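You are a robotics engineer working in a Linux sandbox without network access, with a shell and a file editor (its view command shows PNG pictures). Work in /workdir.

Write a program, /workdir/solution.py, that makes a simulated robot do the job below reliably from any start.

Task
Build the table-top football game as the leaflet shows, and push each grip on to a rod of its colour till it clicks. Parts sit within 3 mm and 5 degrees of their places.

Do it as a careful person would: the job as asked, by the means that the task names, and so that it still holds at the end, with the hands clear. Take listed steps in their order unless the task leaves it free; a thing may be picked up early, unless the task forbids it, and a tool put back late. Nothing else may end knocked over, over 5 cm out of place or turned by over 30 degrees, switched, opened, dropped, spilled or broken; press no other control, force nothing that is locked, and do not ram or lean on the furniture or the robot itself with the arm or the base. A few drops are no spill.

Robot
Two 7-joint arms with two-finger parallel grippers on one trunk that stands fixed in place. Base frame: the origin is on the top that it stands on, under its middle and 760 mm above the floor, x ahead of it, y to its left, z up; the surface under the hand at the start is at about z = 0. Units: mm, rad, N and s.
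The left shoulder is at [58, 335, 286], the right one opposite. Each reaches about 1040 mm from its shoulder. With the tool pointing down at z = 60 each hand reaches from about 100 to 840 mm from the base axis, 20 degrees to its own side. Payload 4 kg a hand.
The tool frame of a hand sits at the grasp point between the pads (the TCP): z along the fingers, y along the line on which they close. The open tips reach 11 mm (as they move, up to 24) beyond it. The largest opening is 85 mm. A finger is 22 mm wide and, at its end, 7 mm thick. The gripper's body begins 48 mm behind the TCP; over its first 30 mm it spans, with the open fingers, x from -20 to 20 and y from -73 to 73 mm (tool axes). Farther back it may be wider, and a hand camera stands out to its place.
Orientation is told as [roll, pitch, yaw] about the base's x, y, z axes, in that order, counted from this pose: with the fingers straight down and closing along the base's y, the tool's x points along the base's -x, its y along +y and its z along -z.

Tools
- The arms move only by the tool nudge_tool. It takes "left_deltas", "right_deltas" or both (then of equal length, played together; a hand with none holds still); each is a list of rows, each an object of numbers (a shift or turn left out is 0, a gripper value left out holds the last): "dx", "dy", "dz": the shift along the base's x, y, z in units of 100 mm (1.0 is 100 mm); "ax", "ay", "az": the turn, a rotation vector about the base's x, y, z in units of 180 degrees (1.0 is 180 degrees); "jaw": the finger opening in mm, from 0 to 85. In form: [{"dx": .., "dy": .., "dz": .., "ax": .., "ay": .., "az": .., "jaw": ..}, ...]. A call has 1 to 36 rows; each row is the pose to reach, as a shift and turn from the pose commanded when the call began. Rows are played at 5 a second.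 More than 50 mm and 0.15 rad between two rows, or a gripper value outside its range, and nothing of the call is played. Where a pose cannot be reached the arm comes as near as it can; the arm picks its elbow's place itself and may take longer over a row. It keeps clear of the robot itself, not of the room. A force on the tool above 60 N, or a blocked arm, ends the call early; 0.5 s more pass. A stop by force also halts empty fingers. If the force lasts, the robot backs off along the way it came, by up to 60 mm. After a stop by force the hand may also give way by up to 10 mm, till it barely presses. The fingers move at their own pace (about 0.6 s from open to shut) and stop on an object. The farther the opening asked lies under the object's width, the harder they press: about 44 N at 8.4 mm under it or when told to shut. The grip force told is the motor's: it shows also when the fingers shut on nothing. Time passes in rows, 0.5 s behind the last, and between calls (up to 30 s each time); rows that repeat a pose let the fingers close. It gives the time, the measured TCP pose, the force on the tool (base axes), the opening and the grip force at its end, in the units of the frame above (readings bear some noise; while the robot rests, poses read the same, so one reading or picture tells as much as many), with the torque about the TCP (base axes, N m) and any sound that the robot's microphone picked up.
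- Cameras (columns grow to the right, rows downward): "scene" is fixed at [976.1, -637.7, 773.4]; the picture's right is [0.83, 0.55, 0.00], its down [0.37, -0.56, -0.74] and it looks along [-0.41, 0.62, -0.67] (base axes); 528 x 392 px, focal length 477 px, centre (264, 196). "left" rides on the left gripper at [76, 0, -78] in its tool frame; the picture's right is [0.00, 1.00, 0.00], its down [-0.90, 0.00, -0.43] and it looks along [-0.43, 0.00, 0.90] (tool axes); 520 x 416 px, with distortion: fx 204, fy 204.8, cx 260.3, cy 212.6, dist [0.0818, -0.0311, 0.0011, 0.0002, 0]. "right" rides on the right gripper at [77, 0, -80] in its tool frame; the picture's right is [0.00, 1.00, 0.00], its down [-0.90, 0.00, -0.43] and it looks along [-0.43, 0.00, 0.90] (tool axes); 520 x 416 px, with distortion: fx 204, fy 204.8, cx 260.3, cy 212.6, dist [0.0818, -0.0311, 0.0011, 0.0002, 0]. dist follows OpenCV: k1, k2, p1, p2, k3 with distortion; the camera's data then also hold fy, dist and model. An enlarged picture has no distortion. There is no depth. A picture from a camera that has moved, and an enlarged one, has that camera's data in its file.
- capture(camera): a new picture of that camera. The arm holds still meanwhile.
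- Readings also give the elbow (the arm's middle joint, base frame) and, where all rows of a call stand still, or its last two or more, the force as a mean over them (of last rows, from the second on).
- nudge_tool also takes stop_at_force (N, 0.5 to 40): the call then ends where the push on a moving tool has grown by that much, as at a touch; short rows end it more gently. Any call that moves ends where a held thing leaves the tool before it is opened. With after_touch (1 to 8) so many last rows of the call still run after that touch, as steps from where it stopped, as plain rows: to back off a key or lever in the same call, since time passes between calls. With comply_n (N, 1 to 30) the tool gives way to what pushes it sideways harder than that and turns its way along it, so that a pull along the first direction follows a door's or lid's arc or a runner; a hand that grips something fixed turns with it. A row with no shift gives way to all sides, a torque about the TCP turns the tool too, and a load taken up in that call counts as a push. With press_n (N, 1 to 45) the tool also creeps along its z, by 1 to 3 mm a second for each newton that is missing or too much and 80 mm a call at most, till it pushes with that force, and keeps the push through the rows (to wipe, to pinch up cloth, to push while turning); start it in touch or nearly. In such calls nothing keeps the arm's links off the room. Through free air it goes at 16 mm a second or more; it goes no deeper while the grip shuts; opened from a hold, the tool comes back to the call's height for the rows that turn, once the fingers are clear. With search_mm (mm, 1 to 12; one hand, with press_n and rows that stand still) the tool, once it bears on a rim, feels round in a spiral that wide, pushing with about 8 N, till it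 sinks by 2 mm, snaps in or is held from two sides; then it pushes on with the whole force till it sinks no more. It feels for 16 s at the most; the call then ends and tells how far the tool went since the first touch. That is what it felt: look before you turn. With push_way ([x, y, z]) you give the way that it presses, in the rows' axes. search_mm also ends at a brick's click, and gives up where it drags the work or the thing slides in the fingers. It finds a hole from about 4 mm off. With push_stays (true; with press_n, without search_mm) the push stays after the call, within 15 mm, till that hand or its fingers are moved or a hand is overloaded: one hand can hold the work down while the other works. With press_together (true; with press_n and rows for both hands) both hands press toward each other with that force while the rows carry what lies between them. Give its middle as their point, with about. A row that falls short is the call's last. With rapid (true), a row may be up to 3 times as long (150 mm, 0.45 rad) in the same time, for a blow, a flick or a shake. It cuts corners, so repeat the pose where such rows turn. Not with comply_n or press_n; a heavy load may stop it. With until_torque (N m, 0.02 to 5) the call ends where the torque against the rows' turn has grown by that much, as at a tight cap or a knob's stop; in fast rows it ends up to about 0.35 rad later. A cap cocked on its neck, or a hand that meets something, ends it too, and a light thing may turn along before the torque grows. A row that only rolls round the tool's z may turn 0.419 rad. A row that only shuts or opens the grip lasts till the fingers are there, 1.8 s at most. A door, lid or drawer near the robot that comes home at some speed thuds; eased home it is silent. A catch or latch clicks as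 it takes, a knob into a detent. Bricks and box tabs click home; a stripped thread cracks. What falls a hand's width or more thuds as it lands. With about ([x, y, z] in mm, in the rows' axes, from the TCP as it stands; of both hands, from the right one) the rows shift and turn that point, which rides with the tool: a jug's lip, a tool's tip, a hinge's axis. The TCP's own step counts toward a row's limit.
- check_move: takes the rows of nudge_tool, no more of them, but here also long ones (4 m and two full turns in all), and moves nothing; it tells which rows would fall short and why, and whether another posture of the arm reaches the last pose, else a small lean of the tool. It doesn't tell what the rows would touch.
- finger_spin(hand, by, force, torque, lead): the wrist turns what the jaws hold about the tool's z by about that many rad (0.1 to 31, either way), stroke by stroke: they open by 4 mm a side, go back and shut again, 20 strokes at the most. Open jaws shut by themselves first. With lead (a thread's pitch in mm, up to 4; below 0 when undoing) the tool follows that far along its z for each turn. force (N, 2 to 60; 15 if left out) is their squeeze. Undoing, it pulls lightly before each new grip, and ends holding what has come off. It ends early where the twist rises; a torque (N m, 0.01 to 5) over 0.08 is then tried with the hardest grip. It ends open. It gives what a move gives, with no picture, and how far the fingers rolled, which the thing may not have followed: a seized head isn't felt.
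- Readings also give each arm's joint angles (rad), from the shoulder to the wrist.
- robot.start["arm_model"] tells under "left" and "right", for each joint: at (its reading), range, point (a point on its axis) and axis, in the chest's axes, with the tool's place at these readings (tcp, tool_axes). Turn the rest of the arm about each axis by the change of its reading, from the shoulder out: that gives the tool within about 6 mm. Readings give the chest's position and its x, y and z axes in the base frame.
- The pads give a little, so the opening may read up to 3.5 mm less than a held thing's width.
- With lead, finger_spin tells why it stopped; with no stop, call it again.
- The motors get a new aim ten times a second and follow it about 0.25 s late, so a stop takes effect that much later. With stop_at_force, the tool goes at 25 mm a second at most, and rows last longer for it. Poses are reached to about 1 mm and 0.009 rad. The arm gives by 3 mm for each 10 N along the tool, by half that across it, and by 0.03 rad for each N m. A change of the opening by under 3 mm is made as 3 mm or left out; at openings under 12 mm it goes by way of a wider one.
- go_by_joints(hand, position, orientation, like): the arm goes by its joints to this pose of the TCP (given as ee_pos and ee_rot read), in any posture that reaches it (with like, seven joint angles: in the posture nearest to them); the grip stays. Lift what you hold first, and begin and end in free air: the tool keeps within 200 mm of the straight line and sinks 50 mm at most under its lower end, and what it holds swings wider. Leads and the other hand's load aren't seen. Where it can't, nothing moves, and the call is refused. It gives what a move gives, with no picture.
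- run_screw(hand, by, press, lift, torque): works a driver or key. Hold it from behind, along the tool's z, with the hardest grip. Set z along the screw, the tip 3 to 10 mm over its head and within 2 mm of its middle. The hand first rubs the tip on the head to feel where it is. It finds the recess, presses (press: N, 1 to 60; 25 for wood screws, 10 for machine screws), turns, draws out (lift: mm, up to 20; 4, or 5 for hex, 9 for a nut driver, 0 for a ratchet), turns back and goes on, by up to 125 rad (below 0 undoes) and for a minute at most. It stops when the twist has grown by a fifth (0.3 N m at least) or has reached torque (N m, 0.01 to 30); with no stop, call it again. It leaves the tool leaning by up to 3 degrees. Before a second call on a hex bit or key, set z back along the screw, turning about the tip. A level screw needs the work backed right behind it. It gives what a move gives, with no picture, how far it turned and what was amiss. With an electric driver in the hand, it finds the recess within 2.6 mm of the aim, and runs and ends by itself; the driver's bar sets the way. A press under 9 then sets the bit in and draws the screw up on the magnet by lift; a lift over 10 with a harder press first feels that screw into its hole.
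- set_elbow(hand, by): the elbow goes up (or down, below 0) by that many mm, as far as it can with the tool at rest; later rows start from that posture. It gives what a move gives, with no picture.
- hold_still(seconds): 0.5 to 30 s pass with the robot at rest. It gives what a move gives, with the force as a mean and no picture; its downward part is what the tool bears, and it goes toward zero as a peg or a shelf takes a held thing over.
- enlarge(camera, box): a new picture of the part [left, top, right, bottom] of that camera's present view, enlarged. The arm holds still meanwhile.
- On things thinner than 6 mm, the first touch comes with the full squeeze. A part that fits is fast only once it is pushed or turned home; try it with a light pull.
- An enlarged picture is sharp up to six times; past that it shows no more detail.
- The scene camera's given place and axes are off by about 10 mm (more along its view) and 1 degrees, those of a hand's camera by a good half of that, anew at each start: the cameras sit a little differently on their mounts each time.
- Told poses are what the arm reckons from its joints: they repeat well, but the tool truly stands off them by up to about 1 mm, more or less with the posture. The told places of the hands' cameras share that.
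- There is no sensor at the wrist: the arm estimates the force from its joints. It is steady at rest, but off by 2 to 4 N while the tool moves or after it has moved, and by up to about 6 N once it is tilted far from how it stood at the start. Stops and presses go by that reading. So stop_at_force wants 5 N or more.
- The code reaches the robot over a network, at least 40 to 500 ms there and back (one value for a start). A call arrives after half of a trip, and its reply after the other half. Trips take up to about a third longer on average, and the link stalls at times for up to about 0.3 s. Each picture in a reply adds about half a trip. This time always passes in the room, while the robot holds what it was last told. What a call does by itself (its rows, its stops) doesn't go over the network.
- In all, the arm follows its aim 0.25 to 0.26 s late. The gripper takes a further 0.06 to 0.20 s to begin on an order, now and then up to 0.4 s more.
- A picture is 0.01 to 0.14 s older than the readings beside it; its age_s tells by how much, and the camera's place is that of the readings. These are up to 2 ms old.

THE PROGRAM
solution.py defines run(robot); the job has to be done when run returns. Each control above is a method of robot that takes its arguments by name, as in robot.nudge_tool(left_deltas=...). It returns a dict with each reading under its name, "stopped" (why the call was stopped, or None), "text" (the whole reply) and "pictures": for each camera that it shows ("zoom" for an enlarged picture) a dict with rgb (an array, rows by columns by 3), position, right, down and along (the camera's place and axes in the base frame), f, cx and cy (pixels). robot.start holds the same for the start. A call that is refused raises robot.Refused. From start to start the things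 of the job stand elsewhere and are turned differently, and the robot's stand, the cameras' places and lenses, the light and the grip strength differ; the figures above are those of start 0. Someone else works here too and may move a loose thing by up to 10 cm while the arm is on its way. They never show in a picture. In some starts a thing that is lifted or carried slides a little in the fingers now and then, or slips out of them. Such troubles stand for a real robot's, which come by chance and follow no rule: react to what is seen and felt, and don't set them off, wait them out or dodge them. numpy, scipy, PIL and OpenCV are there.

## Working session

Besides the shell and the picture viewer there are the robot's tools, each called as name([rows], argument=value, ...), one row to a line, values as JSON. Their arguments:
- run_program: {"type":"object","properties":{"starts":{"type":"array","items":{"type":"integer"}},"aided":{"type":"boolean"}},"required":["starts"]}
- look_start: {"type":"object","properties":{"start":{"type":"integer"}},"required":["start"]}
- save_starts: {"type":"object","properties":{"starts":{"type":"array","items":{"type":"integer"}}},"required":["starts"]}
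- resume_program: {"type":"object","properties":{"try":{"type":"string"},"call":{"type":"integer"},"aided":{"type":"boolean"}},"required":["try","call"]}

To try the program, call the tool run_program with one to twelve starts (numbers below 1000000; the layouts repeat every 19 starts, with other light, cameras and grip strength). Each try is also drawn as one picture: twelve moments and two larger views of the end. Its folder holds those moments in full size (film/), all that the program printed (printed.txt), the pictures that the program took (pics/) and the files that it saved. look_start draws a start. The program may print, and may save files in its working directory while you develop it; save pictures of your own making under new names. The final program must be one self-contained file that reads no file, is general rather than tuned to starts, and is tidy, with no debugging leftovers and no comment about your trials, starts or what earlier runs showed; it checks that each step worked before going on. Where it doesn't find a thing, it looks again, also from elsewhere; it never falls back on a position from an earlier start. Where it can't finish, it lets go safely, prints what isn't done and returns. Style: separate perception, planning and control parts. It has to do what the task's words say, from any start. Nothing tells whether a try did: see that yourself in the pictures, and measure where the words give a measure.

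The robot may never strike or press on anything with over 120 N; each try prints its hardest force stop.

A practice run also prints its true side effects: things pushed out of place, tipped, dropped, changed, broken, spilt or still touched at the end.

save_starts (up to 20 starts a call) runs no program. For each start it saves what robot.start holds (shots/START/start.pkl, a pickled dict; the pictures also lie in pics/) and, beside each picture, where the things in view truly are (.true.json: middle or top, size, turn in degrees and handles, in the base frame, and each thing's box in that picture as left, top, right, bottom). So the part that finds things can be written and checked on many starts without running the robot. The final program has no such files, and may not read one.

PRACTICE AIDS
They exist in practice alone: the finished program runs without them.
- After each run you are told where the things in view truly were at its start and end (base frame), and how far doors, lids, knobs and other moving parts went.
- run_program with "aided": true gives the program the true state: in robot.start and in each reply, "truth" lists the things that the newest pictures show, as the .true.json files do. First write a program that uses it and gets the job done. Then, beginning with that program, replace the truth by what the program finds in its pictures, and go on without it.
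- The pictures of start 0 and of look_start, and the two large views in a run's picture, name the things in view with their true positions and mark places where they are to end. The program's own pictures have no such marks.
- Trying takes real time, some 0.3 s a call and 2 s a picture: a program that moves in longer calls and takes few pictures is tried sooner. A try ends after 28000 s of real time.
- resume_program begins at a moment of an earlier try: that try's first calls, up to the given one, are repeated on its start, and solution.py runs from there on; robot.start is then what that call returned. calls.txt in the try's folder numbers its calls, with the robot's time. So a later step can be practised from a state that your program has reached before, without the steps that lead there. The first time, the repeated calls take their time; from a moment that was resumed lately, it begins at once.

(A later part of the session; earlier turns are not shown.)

```bash
cd /workdir && cat src/i_control.py src/j_lookout.py
```

```text
# ======================================================================================
# Control
# ======================================================================================

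class Link:
    """The line to the robot, with its latest readings."""

    def __init__(self, robot):
        self.robot, self.readings = robot, robot.start

    def call(self, name, **arguments):
        try:
            reply = getattr(self.robot, name)(**arguments)
        except self.robot.Refused as refusal:
            raise Trouble(f"the robot refused {name}: {refusal}") from refusal
        self.readings = {**self.readings, **reply}
        return reply


class Hand:
    """One arm with its fingers and its camera."""

    FAST, SLOW = (42.0, 7.0), (12.0, 3.0)  # mm and degrees for each row

    def __init__(self, link, side):
        self.link, self.side = link, side
        self.lens = {key: link.readings["pictures"][side][key] for key in ("f", "cx", "cy")}
        self.frame = np.array(link.readings["pictures"][side]["rgb"].shape[1::-1])
        self.offsets = [np.zeros(3)]  # from the tool's place as the readings have it to that which goes with the pictures
        self.tool = self.sensed()  # the pose that was last commanded; the tool keeps to it within about a millimetre
        self.correction = None  # from the camera's told pose to its true one, once that is measured
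        self.gains = None  # the camera's white balance, once that is measured
        self.load = None

    def read(self, name):
        return np.array(self.link.readings[f"{self.side}_{name}"], float)

    def sensed(self):
        rotation = Rotation.from_euler("xyz", self.read("ee_rot")).as_matrix()
        return pose(rotation, self.read("ee_pos") + np.median(self.offsets, 0)) @ TOOL_DOWN

    def note_move(self, aim, reply):
        """Keeps track of the commanded pose; gives how far the move fell short, in mm and degrees."""
        distance, angle = apart(self.sensed(), aim)
        self.tool = self.sensed() if reply["stopped"] or distance > 3 or angle > 1.2 else aim
        return distance, angle

    def station(self):
        return Station(self.tool, self.read("joint angles"))

    def opening(self):
        return int(np.clip(self.read("width").round(), 0, FULLY_OPEN))

    def holds(self):
        """Whether the hand's load is still between its fingers."""
        if self.load and self.read("width") < self.load.width - 3:
            self.load = None
        return self.load is not None

    def row(self, where):
        """The row of a move that takes the tool to a pose."""
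        spin = Rotation.from_matrix(where[:3, :3] @ self.tool[:3, :3].T).as_rotvec() / np.pi
        return dict(zip(("dx", "dy", "dz", "ax", "ay", "az"), map(float, np.r_[(where - self.tool)[:3, 3] / 100, spin])))

    def play(self, poses, jaw=None, **options):
        """Plays poses as rows, and gives the last reply."""
        for first in range(0, len(poses), 24):
            rows = [self.row(where) | ({} if jaw is None else {"jaw": float(jaw)}) for where in poses[first:first + 24]]
            reply = self.link.call("nudge_tool", **{self.side + "_deltas": rows}, **options)
            distance, angle = self.note_move(poses[first + len(rows) - 1], reply)
            if reply["stopped"] or distance > 7 or angle > 1.5:
                break
        return reply

    def follow(self, path, pace=FAST, jaw=None):
        """Goes along a path, starting and ending gently."""
        if not path:
            return
        path = [self.tool] + list(path)
        marks = np.r_[0, np.cumsum([max(np.divide(apart(a, b), pace)) + 1e-6 for a, b in zip(path, path[1:])])]
        count = int(marks[-1]) + 3
        steps = np.minimum(np.minimum(np.arange(1, count + 1), np.arange(count, 0, -1)) * 0.35, 1)
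        shares = np.interp(np.cumsum(steps) / steps.sum() * marks[-1], marks, range(len(path)))
        legs = np.minimum(shares.astype(int), len(path) - 2)
        reply = self.play([between(path[leg], path[leg + 1], share - leg) for leg, share in zip(legs, shares)], jaw)
        if not reply["stopped"] and 3 < apart(self.tool, path[-1])[0] < 20:  # it had been held back from its aim when it set out
            reply = self.play([between(self.tool, path[-1], share) for share in (0.5, 1.0)])
        distance, angle = apart(self.tool, path[-1])
        if reply["stopped"] or distance > 6 or angle > 3:
            raise Trouble(f"the {self.side} hand did not get to {path[-1][:3, 3].round()}: {reply['stopped'] or 'out of reach'}")

    def feel_to(self, goal, force=9.0, step=5.0, **options):
        """Goes straight to a pose, but stops at a touch; tells whether it got there."""
        count = int(max(np.divide(apart(self.tool, goal), (step, 2.0)))) + 1
        reply = self.play([between(self.tool, goal, (row + 1) / count) for row in range(count)], stop_at_force=force, **options)
        return not reply["stopped"] and apart(self.tool, goal)[0] < 3

    def set_fingers(self, opening):
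        self.play([self.tool], jaw=np.clip(opening, 0, FULLY_OPEN))

    def hop(self, stations):
        """Swings the arm by its joints from station to station; tells whether there were any, and the robot found its way."""
        for tool, posture in stations or ():
            angles = Rotation.from_matrix((tool @ TOOL_DOWN)[:3, :3]).as_euler("xyz")
            position = tool[:3, 3] - np.median(self.offsets, 0)
            try:
                reply = self.link.call("go_by_joints", hand=self.side, position=position.tolist(),
                                       orientation=angles.tolist(), like=posture.tolist())
            except Trouble:
                return False
            self.note_move(tool, reply)
            if reply["stopped"]:
                raise Trouble(f"the {self.side} arm was stopped: {reply['stopped']}")
        return bool(stations)

    def raise_elbow(self):
        self.link.call("set_elbow", hand=self.side, by=300)

    def look(self, points=None, margin=12.0):
        """A view that is enlarged just so far that it holds the points; without points, the widest view."""
        correction = np.eye(4) if self.correction is None else self.correction
        low, high = np.zeros(2), self.frame
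        if points is not None:
            local = apply(inverse(self.tool @ CAMERA_MOUNT @ correction), points)
            scale = self.lens["f"] / np.maximum(local[:, 2:], 20)
            pixels = local[:, :2] * scale + (self.lens["cx"], self.lens["cy"])
            low, high = np.clip([(pixels - margin * scale).min(0), (pixels + margin * scale).max(0)], 0, self.frame)
        half = self.frame * np.clip(((high - low) / self.frame).max(), 1 / 6, 1) / 2
        middle = np.clip((low + high) / 2, half, self.frame - half)
        reply = self.link.call("enlarge", camera=self.side, box=[int(round(edge)) for edge in np.r_[middle - half, middle + half]])
        view = View(reply["pictures"]["zoom"], correction, self.gains)
        self.offsets.append(view.tool[:3, 3] - self.read("ee_pos"))
        view.hidden = view.cover([box.corners() for box in hand_boxes(view.tool, self.opening())], 4 if self.correction is None else 0.5)
        return view


class Crew:
    """Both hands, moved along ways that the planner finds clear."""

    EASY_PUSH, HARD_PUSH = 8.0, 46.0  # N

    def __init__(self, link, planner):
        self.link, self.planner = link, planner
        self.hands = {side: Hand(link, side) for side in SIDES}

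    def alone(self, side):
        """One hand, with the other out of its way."""
        self.park(self.hands[opposite(side)])
        return self.hands[side]

    def outermost_first(self):
        """The hands in the order in which they can leave: the arm that reaches further lies over the other."""
        return sorted(self.hands.values(), key=lambda hand: -np.linalg.norm(hand.tool[:2, 3]))

    def park(self, hand):
        self.travel(hand, self.planner.rest(hand.side))

    def travel(self, hand, goal):
        """Takes a hand to a station; if it is empty, by its joints for as much of the way as there is room to."""
        side, start, other = hand.side, hand.station(), self.hands[opposite(hand.side)].station()
        change = np.abs(start.posture - goal.posture).max()
        if max(apart(start.tool, goal.tool)) < 2 and (hand.load or change < 1.2):
            return
        if hand.load is None and max(np.divide(apart(start.tool, goal.tool), (150, 20))) + change > 1:
            before, hops, after = self.planner.swing_within(side, start, goal, hand.opening(), other) or ([], None, [])
            hand.follow([station.tool for station in before])
            if hand.hop(hops):
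                return hand.follow([station.tool for station in after])
        way = self.planner.route(side, hand.station(), goal, hand.opening(), hand.load, other)
        if way:
            hand.follow([station.tool for station in way])
            if abs(hand.station().posture[2] - goal.posture[2]) > 0.6:
                hand.raise_elbow()
        elif not hand.hop(self.planner.detour(side, hand.station(), goal, hand.opening(), hand.load, other)):
            raise Trouble(f"the {side} hand has no clear way to {goal.tool[:3, 3].round()}")

    def move_both(self, aims, rows=1):
        """Takes both hands to poses nearby at once."""
        deltas = {hand.side + "_deltas": [hand.row(between(hand.tool, aim, (row + 1) / rows)) for row in range(rows)] for hand, aim in aims.items()}
        reply = self.link.call("nudge_tool", **deltas)
        for hand, aim in aims.items():
            hand.tool = hand.sensed() if reply["stopped"] else aim
        return reply

    def press_home(self, pusher, holder, way, free_run):
        """One hand pushes along a way and the other holds against it, till it clicks; tells whether it did.

        For the length of free_run it has to go easily. The arms bend under the load, so each step aims
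        further by as much as the hands have given way."""
        wanted = {hand: hand.sensed() for hand in (pusher, holder)}
        unloaded, clicked = pusher.read("ft_force"), False
        for _ in range(40):
            aims = {}
            for hand, where in wanted.items():
                offset = (where - hand.sensed())[:3, 3]
                if hand is pusher:
                    offset += way * (3 - offset @ way)
                aims[hand] = pose(where[:3, :3] @ hand.sensed()[:3, :3].T @ hand.tool[:3, :3], hand.tool[:3, 3] + offset)
            reply = self.move_both(aims)
            clicked = "snap" in reply["text"] or "click" in reply["text"]
            limit = self.HARD_PUSH if (pusher.sensed() - wanted[pusher])[:3, 3] @ way > free_run else self.EASY_PUSH
            if clicked or reply["stopped"] or (unloaded - pusher.read("ft_force")) @ way > limit:
                break
        self.move_both({hand: hand.sensed() for hand in wanted}, rows=4)
        return clicked


class Lookout:
    """Takes the cameras where they are needed, and keeps the beliefs about the table true to what they see."""

    HEIGHT, CLOSE = 450, 270  # of a camera that surveys, and of one that inspects the case
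    ABOVE_ALL, ABOVE_PARTS = 275, 140  # heights that clear all that stands on the table, and all but the leaflet
    # For each round of a survey: the support that a find needs, and where each hand looks (from the case: ahead, left).
    ROUNDS = ((0.58, {"left": ((-240, 60), (-130, 330), (110, 330)), "right": ((130, 0), (100, -290), (-150, -290), (-240, -60))}),
              (0.48, {"left": ((0, 0), (220, 130), (0, 470), (-300, 330)), "right": ((0, -130), (220, -200), (0, -470), (-300, -330))}))

    def __init__(self, crew):
        self.crew, self.planner, self.table = crew, crew.planner, crew.planner.table
        self.detours = itertools.cycle(np.vstack([(0, 0), ring(60, 5)]))  # so that each survey looks from other places
        self.in_vain = []  # the spots at which a stray part has been looked for and not found

    @contextlib.contextmanager
    def aloft(self, ceiling):
        """For a while, the hands stay above a height."""
        for hand in self.crew.hands.values():
            self.crew.park(hand)
        self.planner.ceiling = ceiling
        try:
            yield
        finally:
            self.planner.ceiling = 0.0

    def look_down(self, side, target, radius=280, height=HEIGHT):
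        hand = self.crew.alone(side)
        self.crew.travel(hand, self.planner.viewpoint(side, target, height, hand.station().posture))
        return hand.look(target[None], radius)

    def seek_case(self):
        """Roughly where the case is: by the fixed camera, or else by those on the hands."""
        where = spot_case(View(self.crew.link.call("capture", camera="scene")["pictures"]["scene"]))
        for side, spot in itertools.product(SIDES, ((500, 0), (400, 350), (150, 500))):
            if where is None:
                where = spot_case(self.look_down(side, np.array([spot[0], spot[1] if side == "left" else -spot[1], 0.0]), 600))
        if where is None:
            raise Trouble("the case is not to be seen")
        return where

    def calibrate(self, side, case):
        """Measures how a hand's camera sits on its mount; gives the pose of the case."""
        hand, tools, views, fits = self.crew.alone(side), [], [], []
        for _ in range(9):
            station = self.planner.viewpoint(side, case[:3, 3], self.HEIGHT, hand.station().posture, unlike=tools)
            tools.append(station.tool)
            self.crew.travel(hand, station)
            view = hand.look(apply(case, CASE.points), 20)
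            rough = spot_case(view)
            found = None if rough is None else fit([view], CASE, rough, anywhere(rough), reaches=(8, 4, 2, 1, 0.8))
            if found and found.support > 0.7 and found.seen > 0.4:
                views, fits, case = views[-3:] + [view], fits[-3:] + [found], levelled(found.pose, 0)
                if len(views) == 4:
                    correction, case, miss = solve_mount(views, fits)
                    if miss < 4:
                        hand.correction, hand.gains = correction, np.median([view.gains for view in views], 0)
                        return case
        raise Trouble(f"the {side} camera's views of the case do not agree")

    def survey(self):
        """Finds the case and all loose things afresh."""
        with self.aloft(self.ABOVE_ALL):
            where = self.seek_case()
            for side, hand in self.crew.hands.items():
                if hand.correction is None:
                    where = self.calibrate(side, where)
            self.table.case = self.table.case or Thing(CASE, where)
            self.refind_case(self.look_down("right", where[:3, 3], 200))
            things = [self.table.case] + [thing for thing in self.table.things if thing.base is not None]
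            middle, views = self.table.case.pose[:3, 3] + (*next(self.detours), 0), []
            for least, spots in self.ROUNDS:
                for side, spot in [(side, spot) for side in SIDES[::-1] for spot in spots[side]]:
                    with contextlib.suppress(Trouble):
                        views.append(self.look_down(side, middle + apply(turn(Z, heading(middle)), (*spot, 0))))
                things += take_stock(views, things + self.planner.stands, least)
                if len(things) > sum(STOCK.values()):
                    break
        for kind in (LEAFLET, HOLDER):
            things += [] if any(thing.kind is kind for thing in things) else self.table.loose(kind)
        known, self.table.things = self.table.things, things
        points = np.vstack([thing.points() for thing in things + self.planner.stands])
        self.table.outline = cv2.convexHull(points[:, :2].astype(np.float32))[:, 0] if not known else self.table.outline
        if not self.table.loose(LEAFLET):
            raise Trouble("the leaflet is not to be seen")
        for thing in [thing for thing in things if known and thing.kind in PARTS and thing.kind not in RODS and thing.base is None]:
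            if not any(old.sure and not old.is_astray() and old.kind is thing.kind and apart(old.pose, thing.pose)[0] < 8 for old in known):
                self.inspect(thing)
        for kind in PARTS:
            self.seek_strays(kind, views, [old.pose for old in known if old.kind is kind and old.sure and old.is_astray()])

    def seek_strays(self, kind, views, last_seen):
        """Looks for the parts of a kind that the views of a survey have not shown in their usual attitude."""
        def is_missing():
            return len(self.table.loose(kind) + self.table.fitted(kind)) < STOCK[kind]

        spots = stray_spots(views, kind, self.table.things + self.planner.stands, self.table.outline) if is_missing() else []
        spots.sort(key=lambda spot: sum(np.linalg.norm(spot - other) < 70 for other in self.in_vain))
        for where in last_seen + [shift(*spot) for spot in spots[:3]]:
            thing = Thing(kind, where)
            if is_missing() and self.inspect(thing):
                self.table.things.append(thing)
            elif is_missing():
                self.in_vain.append(where[:3, 3])

    def inspect(self, thing):
        """Measures from several sides how a part lies that is about where it is thought to be; tells whether it is there."""
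        kind, spot, views = thing.kind, thing.pose[:3, 3], []
        with self.aloft(self.ABOVE_PARTS):
            for side in SIDES if spot[1] > 0 else SIDES[::-1]:
                for aside in np.vstack([(0, 0), ring(230, 5)]) if len(views) < 4 else ():
                    with contextlib.suppress(Trouble):
                        hand = self.crew.alone(side)
                        station = self.planner.viewpoint(side, spot * (1, 1, 0), 320, hand.station().posture, aside)
                        if all(np.linalg.norm((station.tool @ CAMERA_MOUNT)[:3, 3] - view.eye) > 70 for view in views):
                            self.crew.travel(hand, station)
                            views.append(hand.look(spot[None], 0.6 * kind.size.max() + 25))
        found = views and find_stray(views, kind, self.table.besides(thing) + self.planner.stands, thing.pose)
        if not found or found.support < 0.42:
            return False
        thing.pose, thing.sure, thing.conviction = face_up(kind, found.pose), True, 0.0
        if max(np.divide(apart(thing.pose, levelled(thing.pose, kind.rest)), (2.5, 2.5))) < 1:
            thing.pose = levelled(thing.pose, kind.rest)
        if is_seated(kind, inverse(self.table.case.pose) @ thing.pose):
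            thing.base = self.table.case
        return True

    def refind_case(self, view):
        """Finds the case anywhere in a view."""
        case, rough = self.table.case, spot_case(view)
        if rough is not None:
            self.table.move(case, rough)
            found = fit([view], CASE, rough, on_table(rough), boxes_of(self.table.besides(case)), (8, 4, 2, 1, 0.8))
        if rough is None or found.support < 0.6:
            raise Trouble("the case is not where it was")
        self.table.move(case, found.pose)

    def cover(self, *left_out):
        """The boxes of all that may hide a thing, with each load where its hand is now."""
        for hand in self.crew.hands.values():
            if hand.load:
                hand.load.thing.pose = hand.tool @ hand.load.held
        return boxes_of(self.table.besides(*left_out))

    def check_case(self, hand, tool):
        """Measures the case anew, from a place near a pose of the hand where its camera sees the lines."""
        case = self.table.case
        self.crew.travel(hand, self.planner.peek(hand.side, tool, hand.opening(), hand.load))
        found = fit([hand.look(apply(case.pose, CASE.marks))], CASE, case.pose, near(case.pose), self.cover(case))
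        if found.support < 0.7:
            raise Trouble("the case is not where it was")
        self.table.move(case, found.pose)

    def check_loose(self, hand, thing):
        """Measures a loose thing anew from where a hand is; tells whether it lies as it was thought to."""
        def merit(found):
            return found.support + 0.3 * (thing.kind in GRIPS and hole_agrees(view, found.pose))

        def best_from(start):
            fits = [fit([view], thing.kind, start, on_table(start), self.cover(thing), reaches) for reaches in ((5, 3, 1.5, 0.8, 0.6), (2, 1, 0.6))]
            return max(fits, key=lambda found: found.support)

        view, before = hand.look(thing.points(), 15), thing.pose
        found = best_from(before)
        if thing.kind in GRIPS + (GOAL,):
            turned = best_from(before @ turn(Z, 180))
            conviction = thing.conviction + found.seen * (merit(found) - merit(turned))
            found, thing.conviction = turned if conviction < 0 else found, abs(conviction)
        elif thing.kind in RODS and not thing.is_astray() and long_end([view], found.pose, self.cover(thing)) < 0:
            found = best_from(found.pose @ turn(Z, 180))
        if found.support < 0.42 or found.seen < 0.25:
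            raise Trouble(f"the {thing.kind.name} is not where it was")
        thing.pose = found.pose
        distance, angle = apart(before, found.pose)
        return distance < 8 and angle < 6

    def check_load(self, hand):
        """Measures how the thing that a hand holds sits in its fingers; gives the thing's pose."""
        kind, settled = hand.load.thing.kind, hand.load.settled
        view = hand.look(apply(hand.tool @ settled, kind.points), 10)
        found = fit_in_fingers(view, kind, view.tool @ settled, view.tool @ shift(z=tip_reach(hand.opening()) - 6))
        if found.support < 0.4:
            raise Trouble(f"the {kind.name} does not sit in the fingers as it should")
        held = inverse(view.tool) @ found.pose
        has_slid = max(np.divide(apart(settled, held), (3, 2))) > 1
        hand.load = hand.load._replace(held=held, settled=held if has_slid else settled)
        return found.pose

    def check_rod(self, hand, rod, least=0.38):
        """Measures a rod in the case anew; gives how far it has slid and rolled from its seat, in mm and degrees."""
        seat = self.table.case.pose @ seat_of(rod.kind).pose
        view, fits, slid = hand.look(rod.points(), 10), [], apply(inverse(seat), rod.pose[:3, 3])[0]
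        for roll, slide in itertools.product((0, 20, -20, 45, -45, 80, -80), (slid, 0, -5, 5, -10, 10)):
            if all(found.support < 0.6 for found in fits):
                start = seat @ shift(slide) @ turn(X, roll)
                fits.append(fit([view], rod.kind, start, in_notches(start), self.cover(rod)))
        found = max(fits, key=lambda found: found.support)
        if found.support < least:
            raise Trouble(f"the {rod.kind.name} is not in its notches")
        slide, _, _, roll, _, _ = to_vector(inverse(seat) @ found.pose)
        self.table.move(rod, found.pose @ turn(X, -np.degrees(roll)))
        return slide, np.degrees(roll)

    def sits(self, hand, part):
        """Whether a hand's camera shows a part where it was put."""
        if part.kind in RODS:
            with contextlib.suppress(Trouble):
                self.check_rod(hand, part, 0.55)
                is_reversed = long_end([hand.look(part.points())], part.pose, self.cover(part)) < 0
                return is_seated(part.kind, inverse(self.table.case.pose) @ part.pose) and not is_reversed
            return False
        found = fit([hand.look(part.points(), 8)], part.kind, part.pose, near(part.pose), self.cover(part))
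        return found.support > 0.55 and apart(part.pose, found.pose)[0] < 2.5

    def watchers(self, target):
        """Each hand in turn, with its camera close above a point of the case."""
        for side in SIDES if target[1] > 0 else SIDES[::-1]:
            hand = self.crew.alone(side)
            self.check_case(hand, self.planner.viewpoint(side, target, self.CLOSE, hand.station().posture).tool)
            yield hand

    def confirm(self, part, hands=()):
        """Makes sure that a part sits where it was put; if it does not, it counts as loose again."""
        part.sure = any(self.sits(hand, part) for hand in itertools.chain(hands, self.watchers(part.pose[:3, 3] * (1, 1, 0))))
        if not part.sure:
            part.base = None
            raise Trouble(f"the {part.kind.name} does not sit in its place")
```

```bash
cd /workdir && grep -rh "left the tool\|leaves the tool" runs/035*/ --include=log.txt --include=printed.txt | cut -c1-300 | head; ls runs | tail -5; cat chk.py; cat dev_rec.py
```

```text
   [102 nudge_tool] stopped in row 5 (right hand): the held thing left the tool; the commanded pose is now the measured one | heard: thud / stopped in row 5 (right hand): the held thing left the tool; the commanded pose is now the measured one
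While fitting the goal: the right hand did not get to [ 614. -201.  111.]: stopped in row 5 (right hand): the held thing left the tool; the commanded pose is now the measured one.
   [356 nudge_tool] stopped in row 6 (right hand): the held thing left the tool; the commanded pose is now the measured one | stopped in row 6 (right hand): the held thing left the tool; the commanded pose is now the measured one
While fitting the blue end bar: the right hand did not get to [651.  -2.  71.]: stopped in row 6 (right hand): the held thing left the tool; the commanded pose is now the measured one.
   [187 nudge_tool] stopped in row 6 (left hand): the held thing left the tool; the commanded pose is now the measured one | stopped in row 6 (left hand): the held thing left the tool; the commanded pose is now the measured one
While fitting the side rail: the left hand did not get to [613. 239.  71.]: stopped in row 6 (left hand): the held thing left the tool; the commanded pose is now the measured one.
   [321 nudge_tool] stopped in row 4 (left hand): the held thing left the tool; the commanded pose is now the measured one | stopped in row 4 (left hand): the held thing left the tool; the commanded pose is now the measured one
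While fitting the side rail: the left hand did not get to [446.  84. 173.]: stopped in row 4 (left hand): the held thing left the tool; the commanded pose is now the measured one.
   [209 nudge_tool] stopped in row 6 (right hand): the held thing left the tool; the commanded pose is now the measured one | heard: thud / stopped in row 6 (right hand): the held thing left the tool; the commanded pose is now the measured one
While fitting the side rail: the right hand did not get to [594. -44. 216.]: stopped in row 6 (right hand): the held thing left the tool; the commanded pose is now the measured one.
035_start77
035_start78
035_start79
035_start88
035_start99
"""summary of the troubles and the worst moments of a dev run"""
import glob,sys,re
for d in sorted(glob.glob('runs/%03d_*'%int(sys.argv[1]))):
    L=open(d+'/log.txt').read().split('\n')
    print(d[5:],L[-2],'| leans',[int(m.group(1)) for l in L for m in [re.search(r'took.*lean (\d+)',l)] if m and int(m.group(1))>30],'| takes',sum('took' in l for l in L))
    for l in L:
        if l.startswith('While') or 'REFUSED' in l or 'False' in l or ('stopped' in l and 'as much as was asked' not in l): print('    ',l[:150])


# ---- development only: recording ----
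import pickle as _pickle, traceback as _tb, sys as _sys, time as _time
np.set_printoptions(precision=2, suppress=True, linewidth=220)
KINDS = {k.name: k for k in (CASE,) + tuple(STOCK)}
import builtins as _bi
_LOG = []; QUIET = ('best_fit', 'attempt', 'refined')
def print(*a):
    line = ' '.join(str(x) for x in a); _LOG.append(line)
    if line.startswith(('While', 'Not done', 'The game', 'Traceback', 'calls', 'FINAL')) or 'lower False' in line or 'press False' in line or 'REFUSED nudge' in line: _bi.print(line[:1500] if 'Traceback' in line else line[:90])
class Recorder:
    def __init__(s, robot):
        s._r = robot; s.start = robot.start; s.Refused = robot.Refused; s.log = []; s.meta = {}; s.fits = []; s.seen = {}; s.note(robot.start)
    def note(s, reply):
        if reply.get('truth'):
            s.newest = reply['truth']
            for t in s.newest: s.seen[t['name'], tuple(t['centre'])] = t
    newest = []
    def __getattr__(s, name):
        def call(**kw):
            try: reply = getattr(s._r, name)(**kw)
            except s.Refused as e:
                s.log.append((name, kw, str(e))); print('   [%d] REFUSED' % len(s.log), name, str(e)[:150]); raise
            slim = dict(reply)
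            if name in ('enlarge', 'capture'):
                slim['pictures'] = {k: {**p, 'rgb': cv2.imencode('.png', np.ascontiguousarray(p['rgb']))[1].tobytes()} for k, p in slim['pictures'].items()}
            else: slim.pop('pictures', None)
            s.log.append((name, kw, slim)); s.note(reply)
            extra = [l for l in reply['text'].split('\n') if l.strip() and not l.startswith(('time', 'left_', 'right_', 'chest', 'truth', 'Pic', 'pic', 'stops so far', 'left joints allow', 'right joints allow'))]
            if reply['stopped'] or (extra and name not in ('enlarge', 'capture', 'set_elbow')): print('   [%d %s]' % (len(s.log), name), reply['stopped'], '|', ' / '.join(extra)[:200])
            return reply
        return call
    def save(s):
        if not hasattr(s._r, 'replaying') or s._r.replaying is not True: _pickle.dump(dict(start=s.start, log=s.log, meta=s.meta, fits=s.fits), open('rec.pkl', 'wb')); open('log.txt', 'w').write('\n'.join(_LOG) + '\n')
def terr(kind, p, truth=None):
    c = [(t, truth_pose(t)[1]) for t in (REC.newest if truth is None else truth) if truth_pose(t)[0] is kind]
    if not c: return '(?)'
    e, t = min(c, key=lambda t: np.linalg.norm(t[1][:3, 3] - p[:3, 3])); d = inverse(t) @ p; a = heading(d[:3, 0])
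    if kind in STRIPS + (HOLDER,): a = (a + 90) % 180 - 90
    return '(%.1f %.1f %.1f|%.1f%s)' % (*d[:3, 3], a, '' if e['tilt'] in (0, 90) else ' tilt %s' % e['tilt'])
def _hooks():
    global fit, solve_mount, take_stock, fit_in_fingers, find_stray, stray_spots
    fit0, look0, mount0, stock0, insist0, take0, lower0, press0 = fit, Hand.look, solve_mount, take_stock, Builder.steps, Builder.take, Builder.lower, Crew.press_home
    fs0, ss0 = find_stray, stray_spots
    fif0 = fit_in_fingers
    def fit_in_fingers(view, kind, start, pads):
        f = fif0(view, kind, start, pads)
        REC.fits.append(dict(call=view.call, who='check_load', kind=kind.name, start=start, pads=pads, leeway=tuple(in_fingers(pads)), cover=[], reaches=(2, 1, 0.6, 0.5), pose=f.pose, support=f.support, seen=f.seen))
        print('  %3d %-12s %-16s s%.2f v%.2f d%s err%s' % (view.call, 'check_load', kind.name, f.support, f.seen, (to_vector(inverse(start) @ f.pose) * [1, 1, 1, 57.3, 57.3, 57.3]).round(1), terr(kind, f.pose)))
        return f
    def fit(views, kind, start, leeway, cover=(), reaches=(5, 3, 1.5, 0.8, 0.6)):
        view = views[0]; f = fit0(views, kind, start, leeway, cover, reaches); fr = _sys._getframe(1)
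        while fr.f_code.co_name.startswith('<'): fr = fr.f_back
        who = fr.f_code.co_name
        if who not in QUIET:
            REC.fits.append(dict(call=getattr(view, 'call', 0), calls=[getattr(v, 'call', 0) for v in views], who=who, kind=kind.name, start=start, leeway=tuple(leeway), cover=[tuple(b) for b in cover], reaches=reaches, pose=f.pose, support=f.support, seen=f.seen))
            if who != 'calibrate' or f.support < 0.9: print('  %3d %-12s %-16s s%.2f v%.2f d%s err%s' % (getattr(view, 'call', 0), who, kind.name, f.support, f.seen, (to_vector(inverse(start) @ f.pose) * [1, 1, 1, 57.3, 57.3, 57.3]).round(1), terr(kind, f.pose)))
        return f
    def look(h, *a, **k):
        v = look0(h, *a, **k); v.call = len(REC.log); fr = _sys._getframe(1)
        REC.meta[v.call] = dict(tag=fr.f_code.co_name, side=h.side, opening=h.opening(), correction=h.correction); return v
    def solve_mount(v, f):
        r = mount0(v, f); print('  mount', to_vector(r[0]) * [1, 1, 1, 1e3, 1e3, 1e3], 'miss %.1f' % r[2], terr(CASE, r[1])); return r
    def take_stock(views, known, least):
        L = stock0(views, known, least); T = [t for v in views for t in REC.log[v.call - 1][2].get('truth', [])]
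        REC.meta['stock', len(REC.log)] = dict(calls=[v.call for v in views], known=[(t.kind.name, t.pose) for t in known], based=[t.base is not None for t in known], least=least)
        print('  stock', ' '.join(t.kind.name.replace(' ', '')[:7] + terr(t.kind, t.pose, T) for t in L)); return L
    def insist(b):
        def wrap(name, step):
            def go():
                n = len(REC.log); _LOG.append('== %s call %d t %.0f' % (name, n, b.crew.link.readings['time'])); step()
                if len(REC.log) == n: _LOG.pop()
            return name, go
        return [wrap(*s) for s in insist0(b)]
    def find_stray(views, kind, known, expected):
        spot = expected[:3, 3]; t0 = _time.process_time(); f = fs0(views, kind, known, expected); T = [t for v in views for t in REC.log[v.call - 1][2].get('truth', [])]
        REC.meta['stray', len(REC.log)] = dict(calls=[v.call for v in views], known=[(t.kind.name, t.pose) for t in known], kind=kind.name, spot=spot, expected=expected, pose=f and f.pose)
        print('   [%d] stray' % len(REC.log), kind.name, 'views', len(views), f and 's%.2f at %s up %s' % (f.support, f.pose[:3, 3].round(), f.pose[2, :3]), 'true', sorted({(*t['centre'], t['tilt']) for t in T if t['name'] == kind.name}, key=lambda c: np.linalg.norm(c[:3] - spot))[:1], '%.0fs' % (_time.process_time() - t0)); return f
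    def stray_spots(views, kind, known, area):
        S = ss0(views, kind, known, area); REC.meta['spots', len(REC.log), kind.name] = dict(calls=[v.call for v in views], known=[(t.kind.name, t.pose) for t in known], kind=kind.name, area=area)
        print('  %d spots' % len(REC.log), kind.name, [s.round() for s in S]); return S
    def take(b, choose):
        h, c = take0(b, choose); print('  took', h.side, 'cost %.1f lean %.0f open +%.0f width %.1f' % (c.cost, np.degrees(np.arccos(min(1, -h.tool[2, 2]))), c.grasp.opening - c.grasp.width, h.read('width')), 'to', c.goal[:3, 3].round()); return h, c
    def lower(b, h, goal, *a):
        aim = goal @ inverse(h.load.held); r = lower0(b, h, goal, *a); print('  lower', r, (h.sensed() - aim)[:3, 3], h.read('ft_force')); return r
    def press(c, p, h, way, limit):
        n = len(REC.log); r = press0(c, p, h, way, limit)
        print('  press', r, ' '.join('%.0f' % (-np.dot(x[2][p.side + '_ft_force'], way)) for x in REC.log[n:])); return r
    Hand.look, Builder.steps, Builder.take, Builder.lower, Crew.press_home = look, insist, take, lower, press
_hooks(); _run0 = run
def run(robot):
    global REC
    REC = Recorder(robot); t0 = _time.process_time()
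    try: _run0(REC)
    except Exception: print(_tb.format_exc()[-1500:])
    print('calls', len(REC.log), 'cpu %.0f' % (_time.process_time() - t0))
    REC.save()
```

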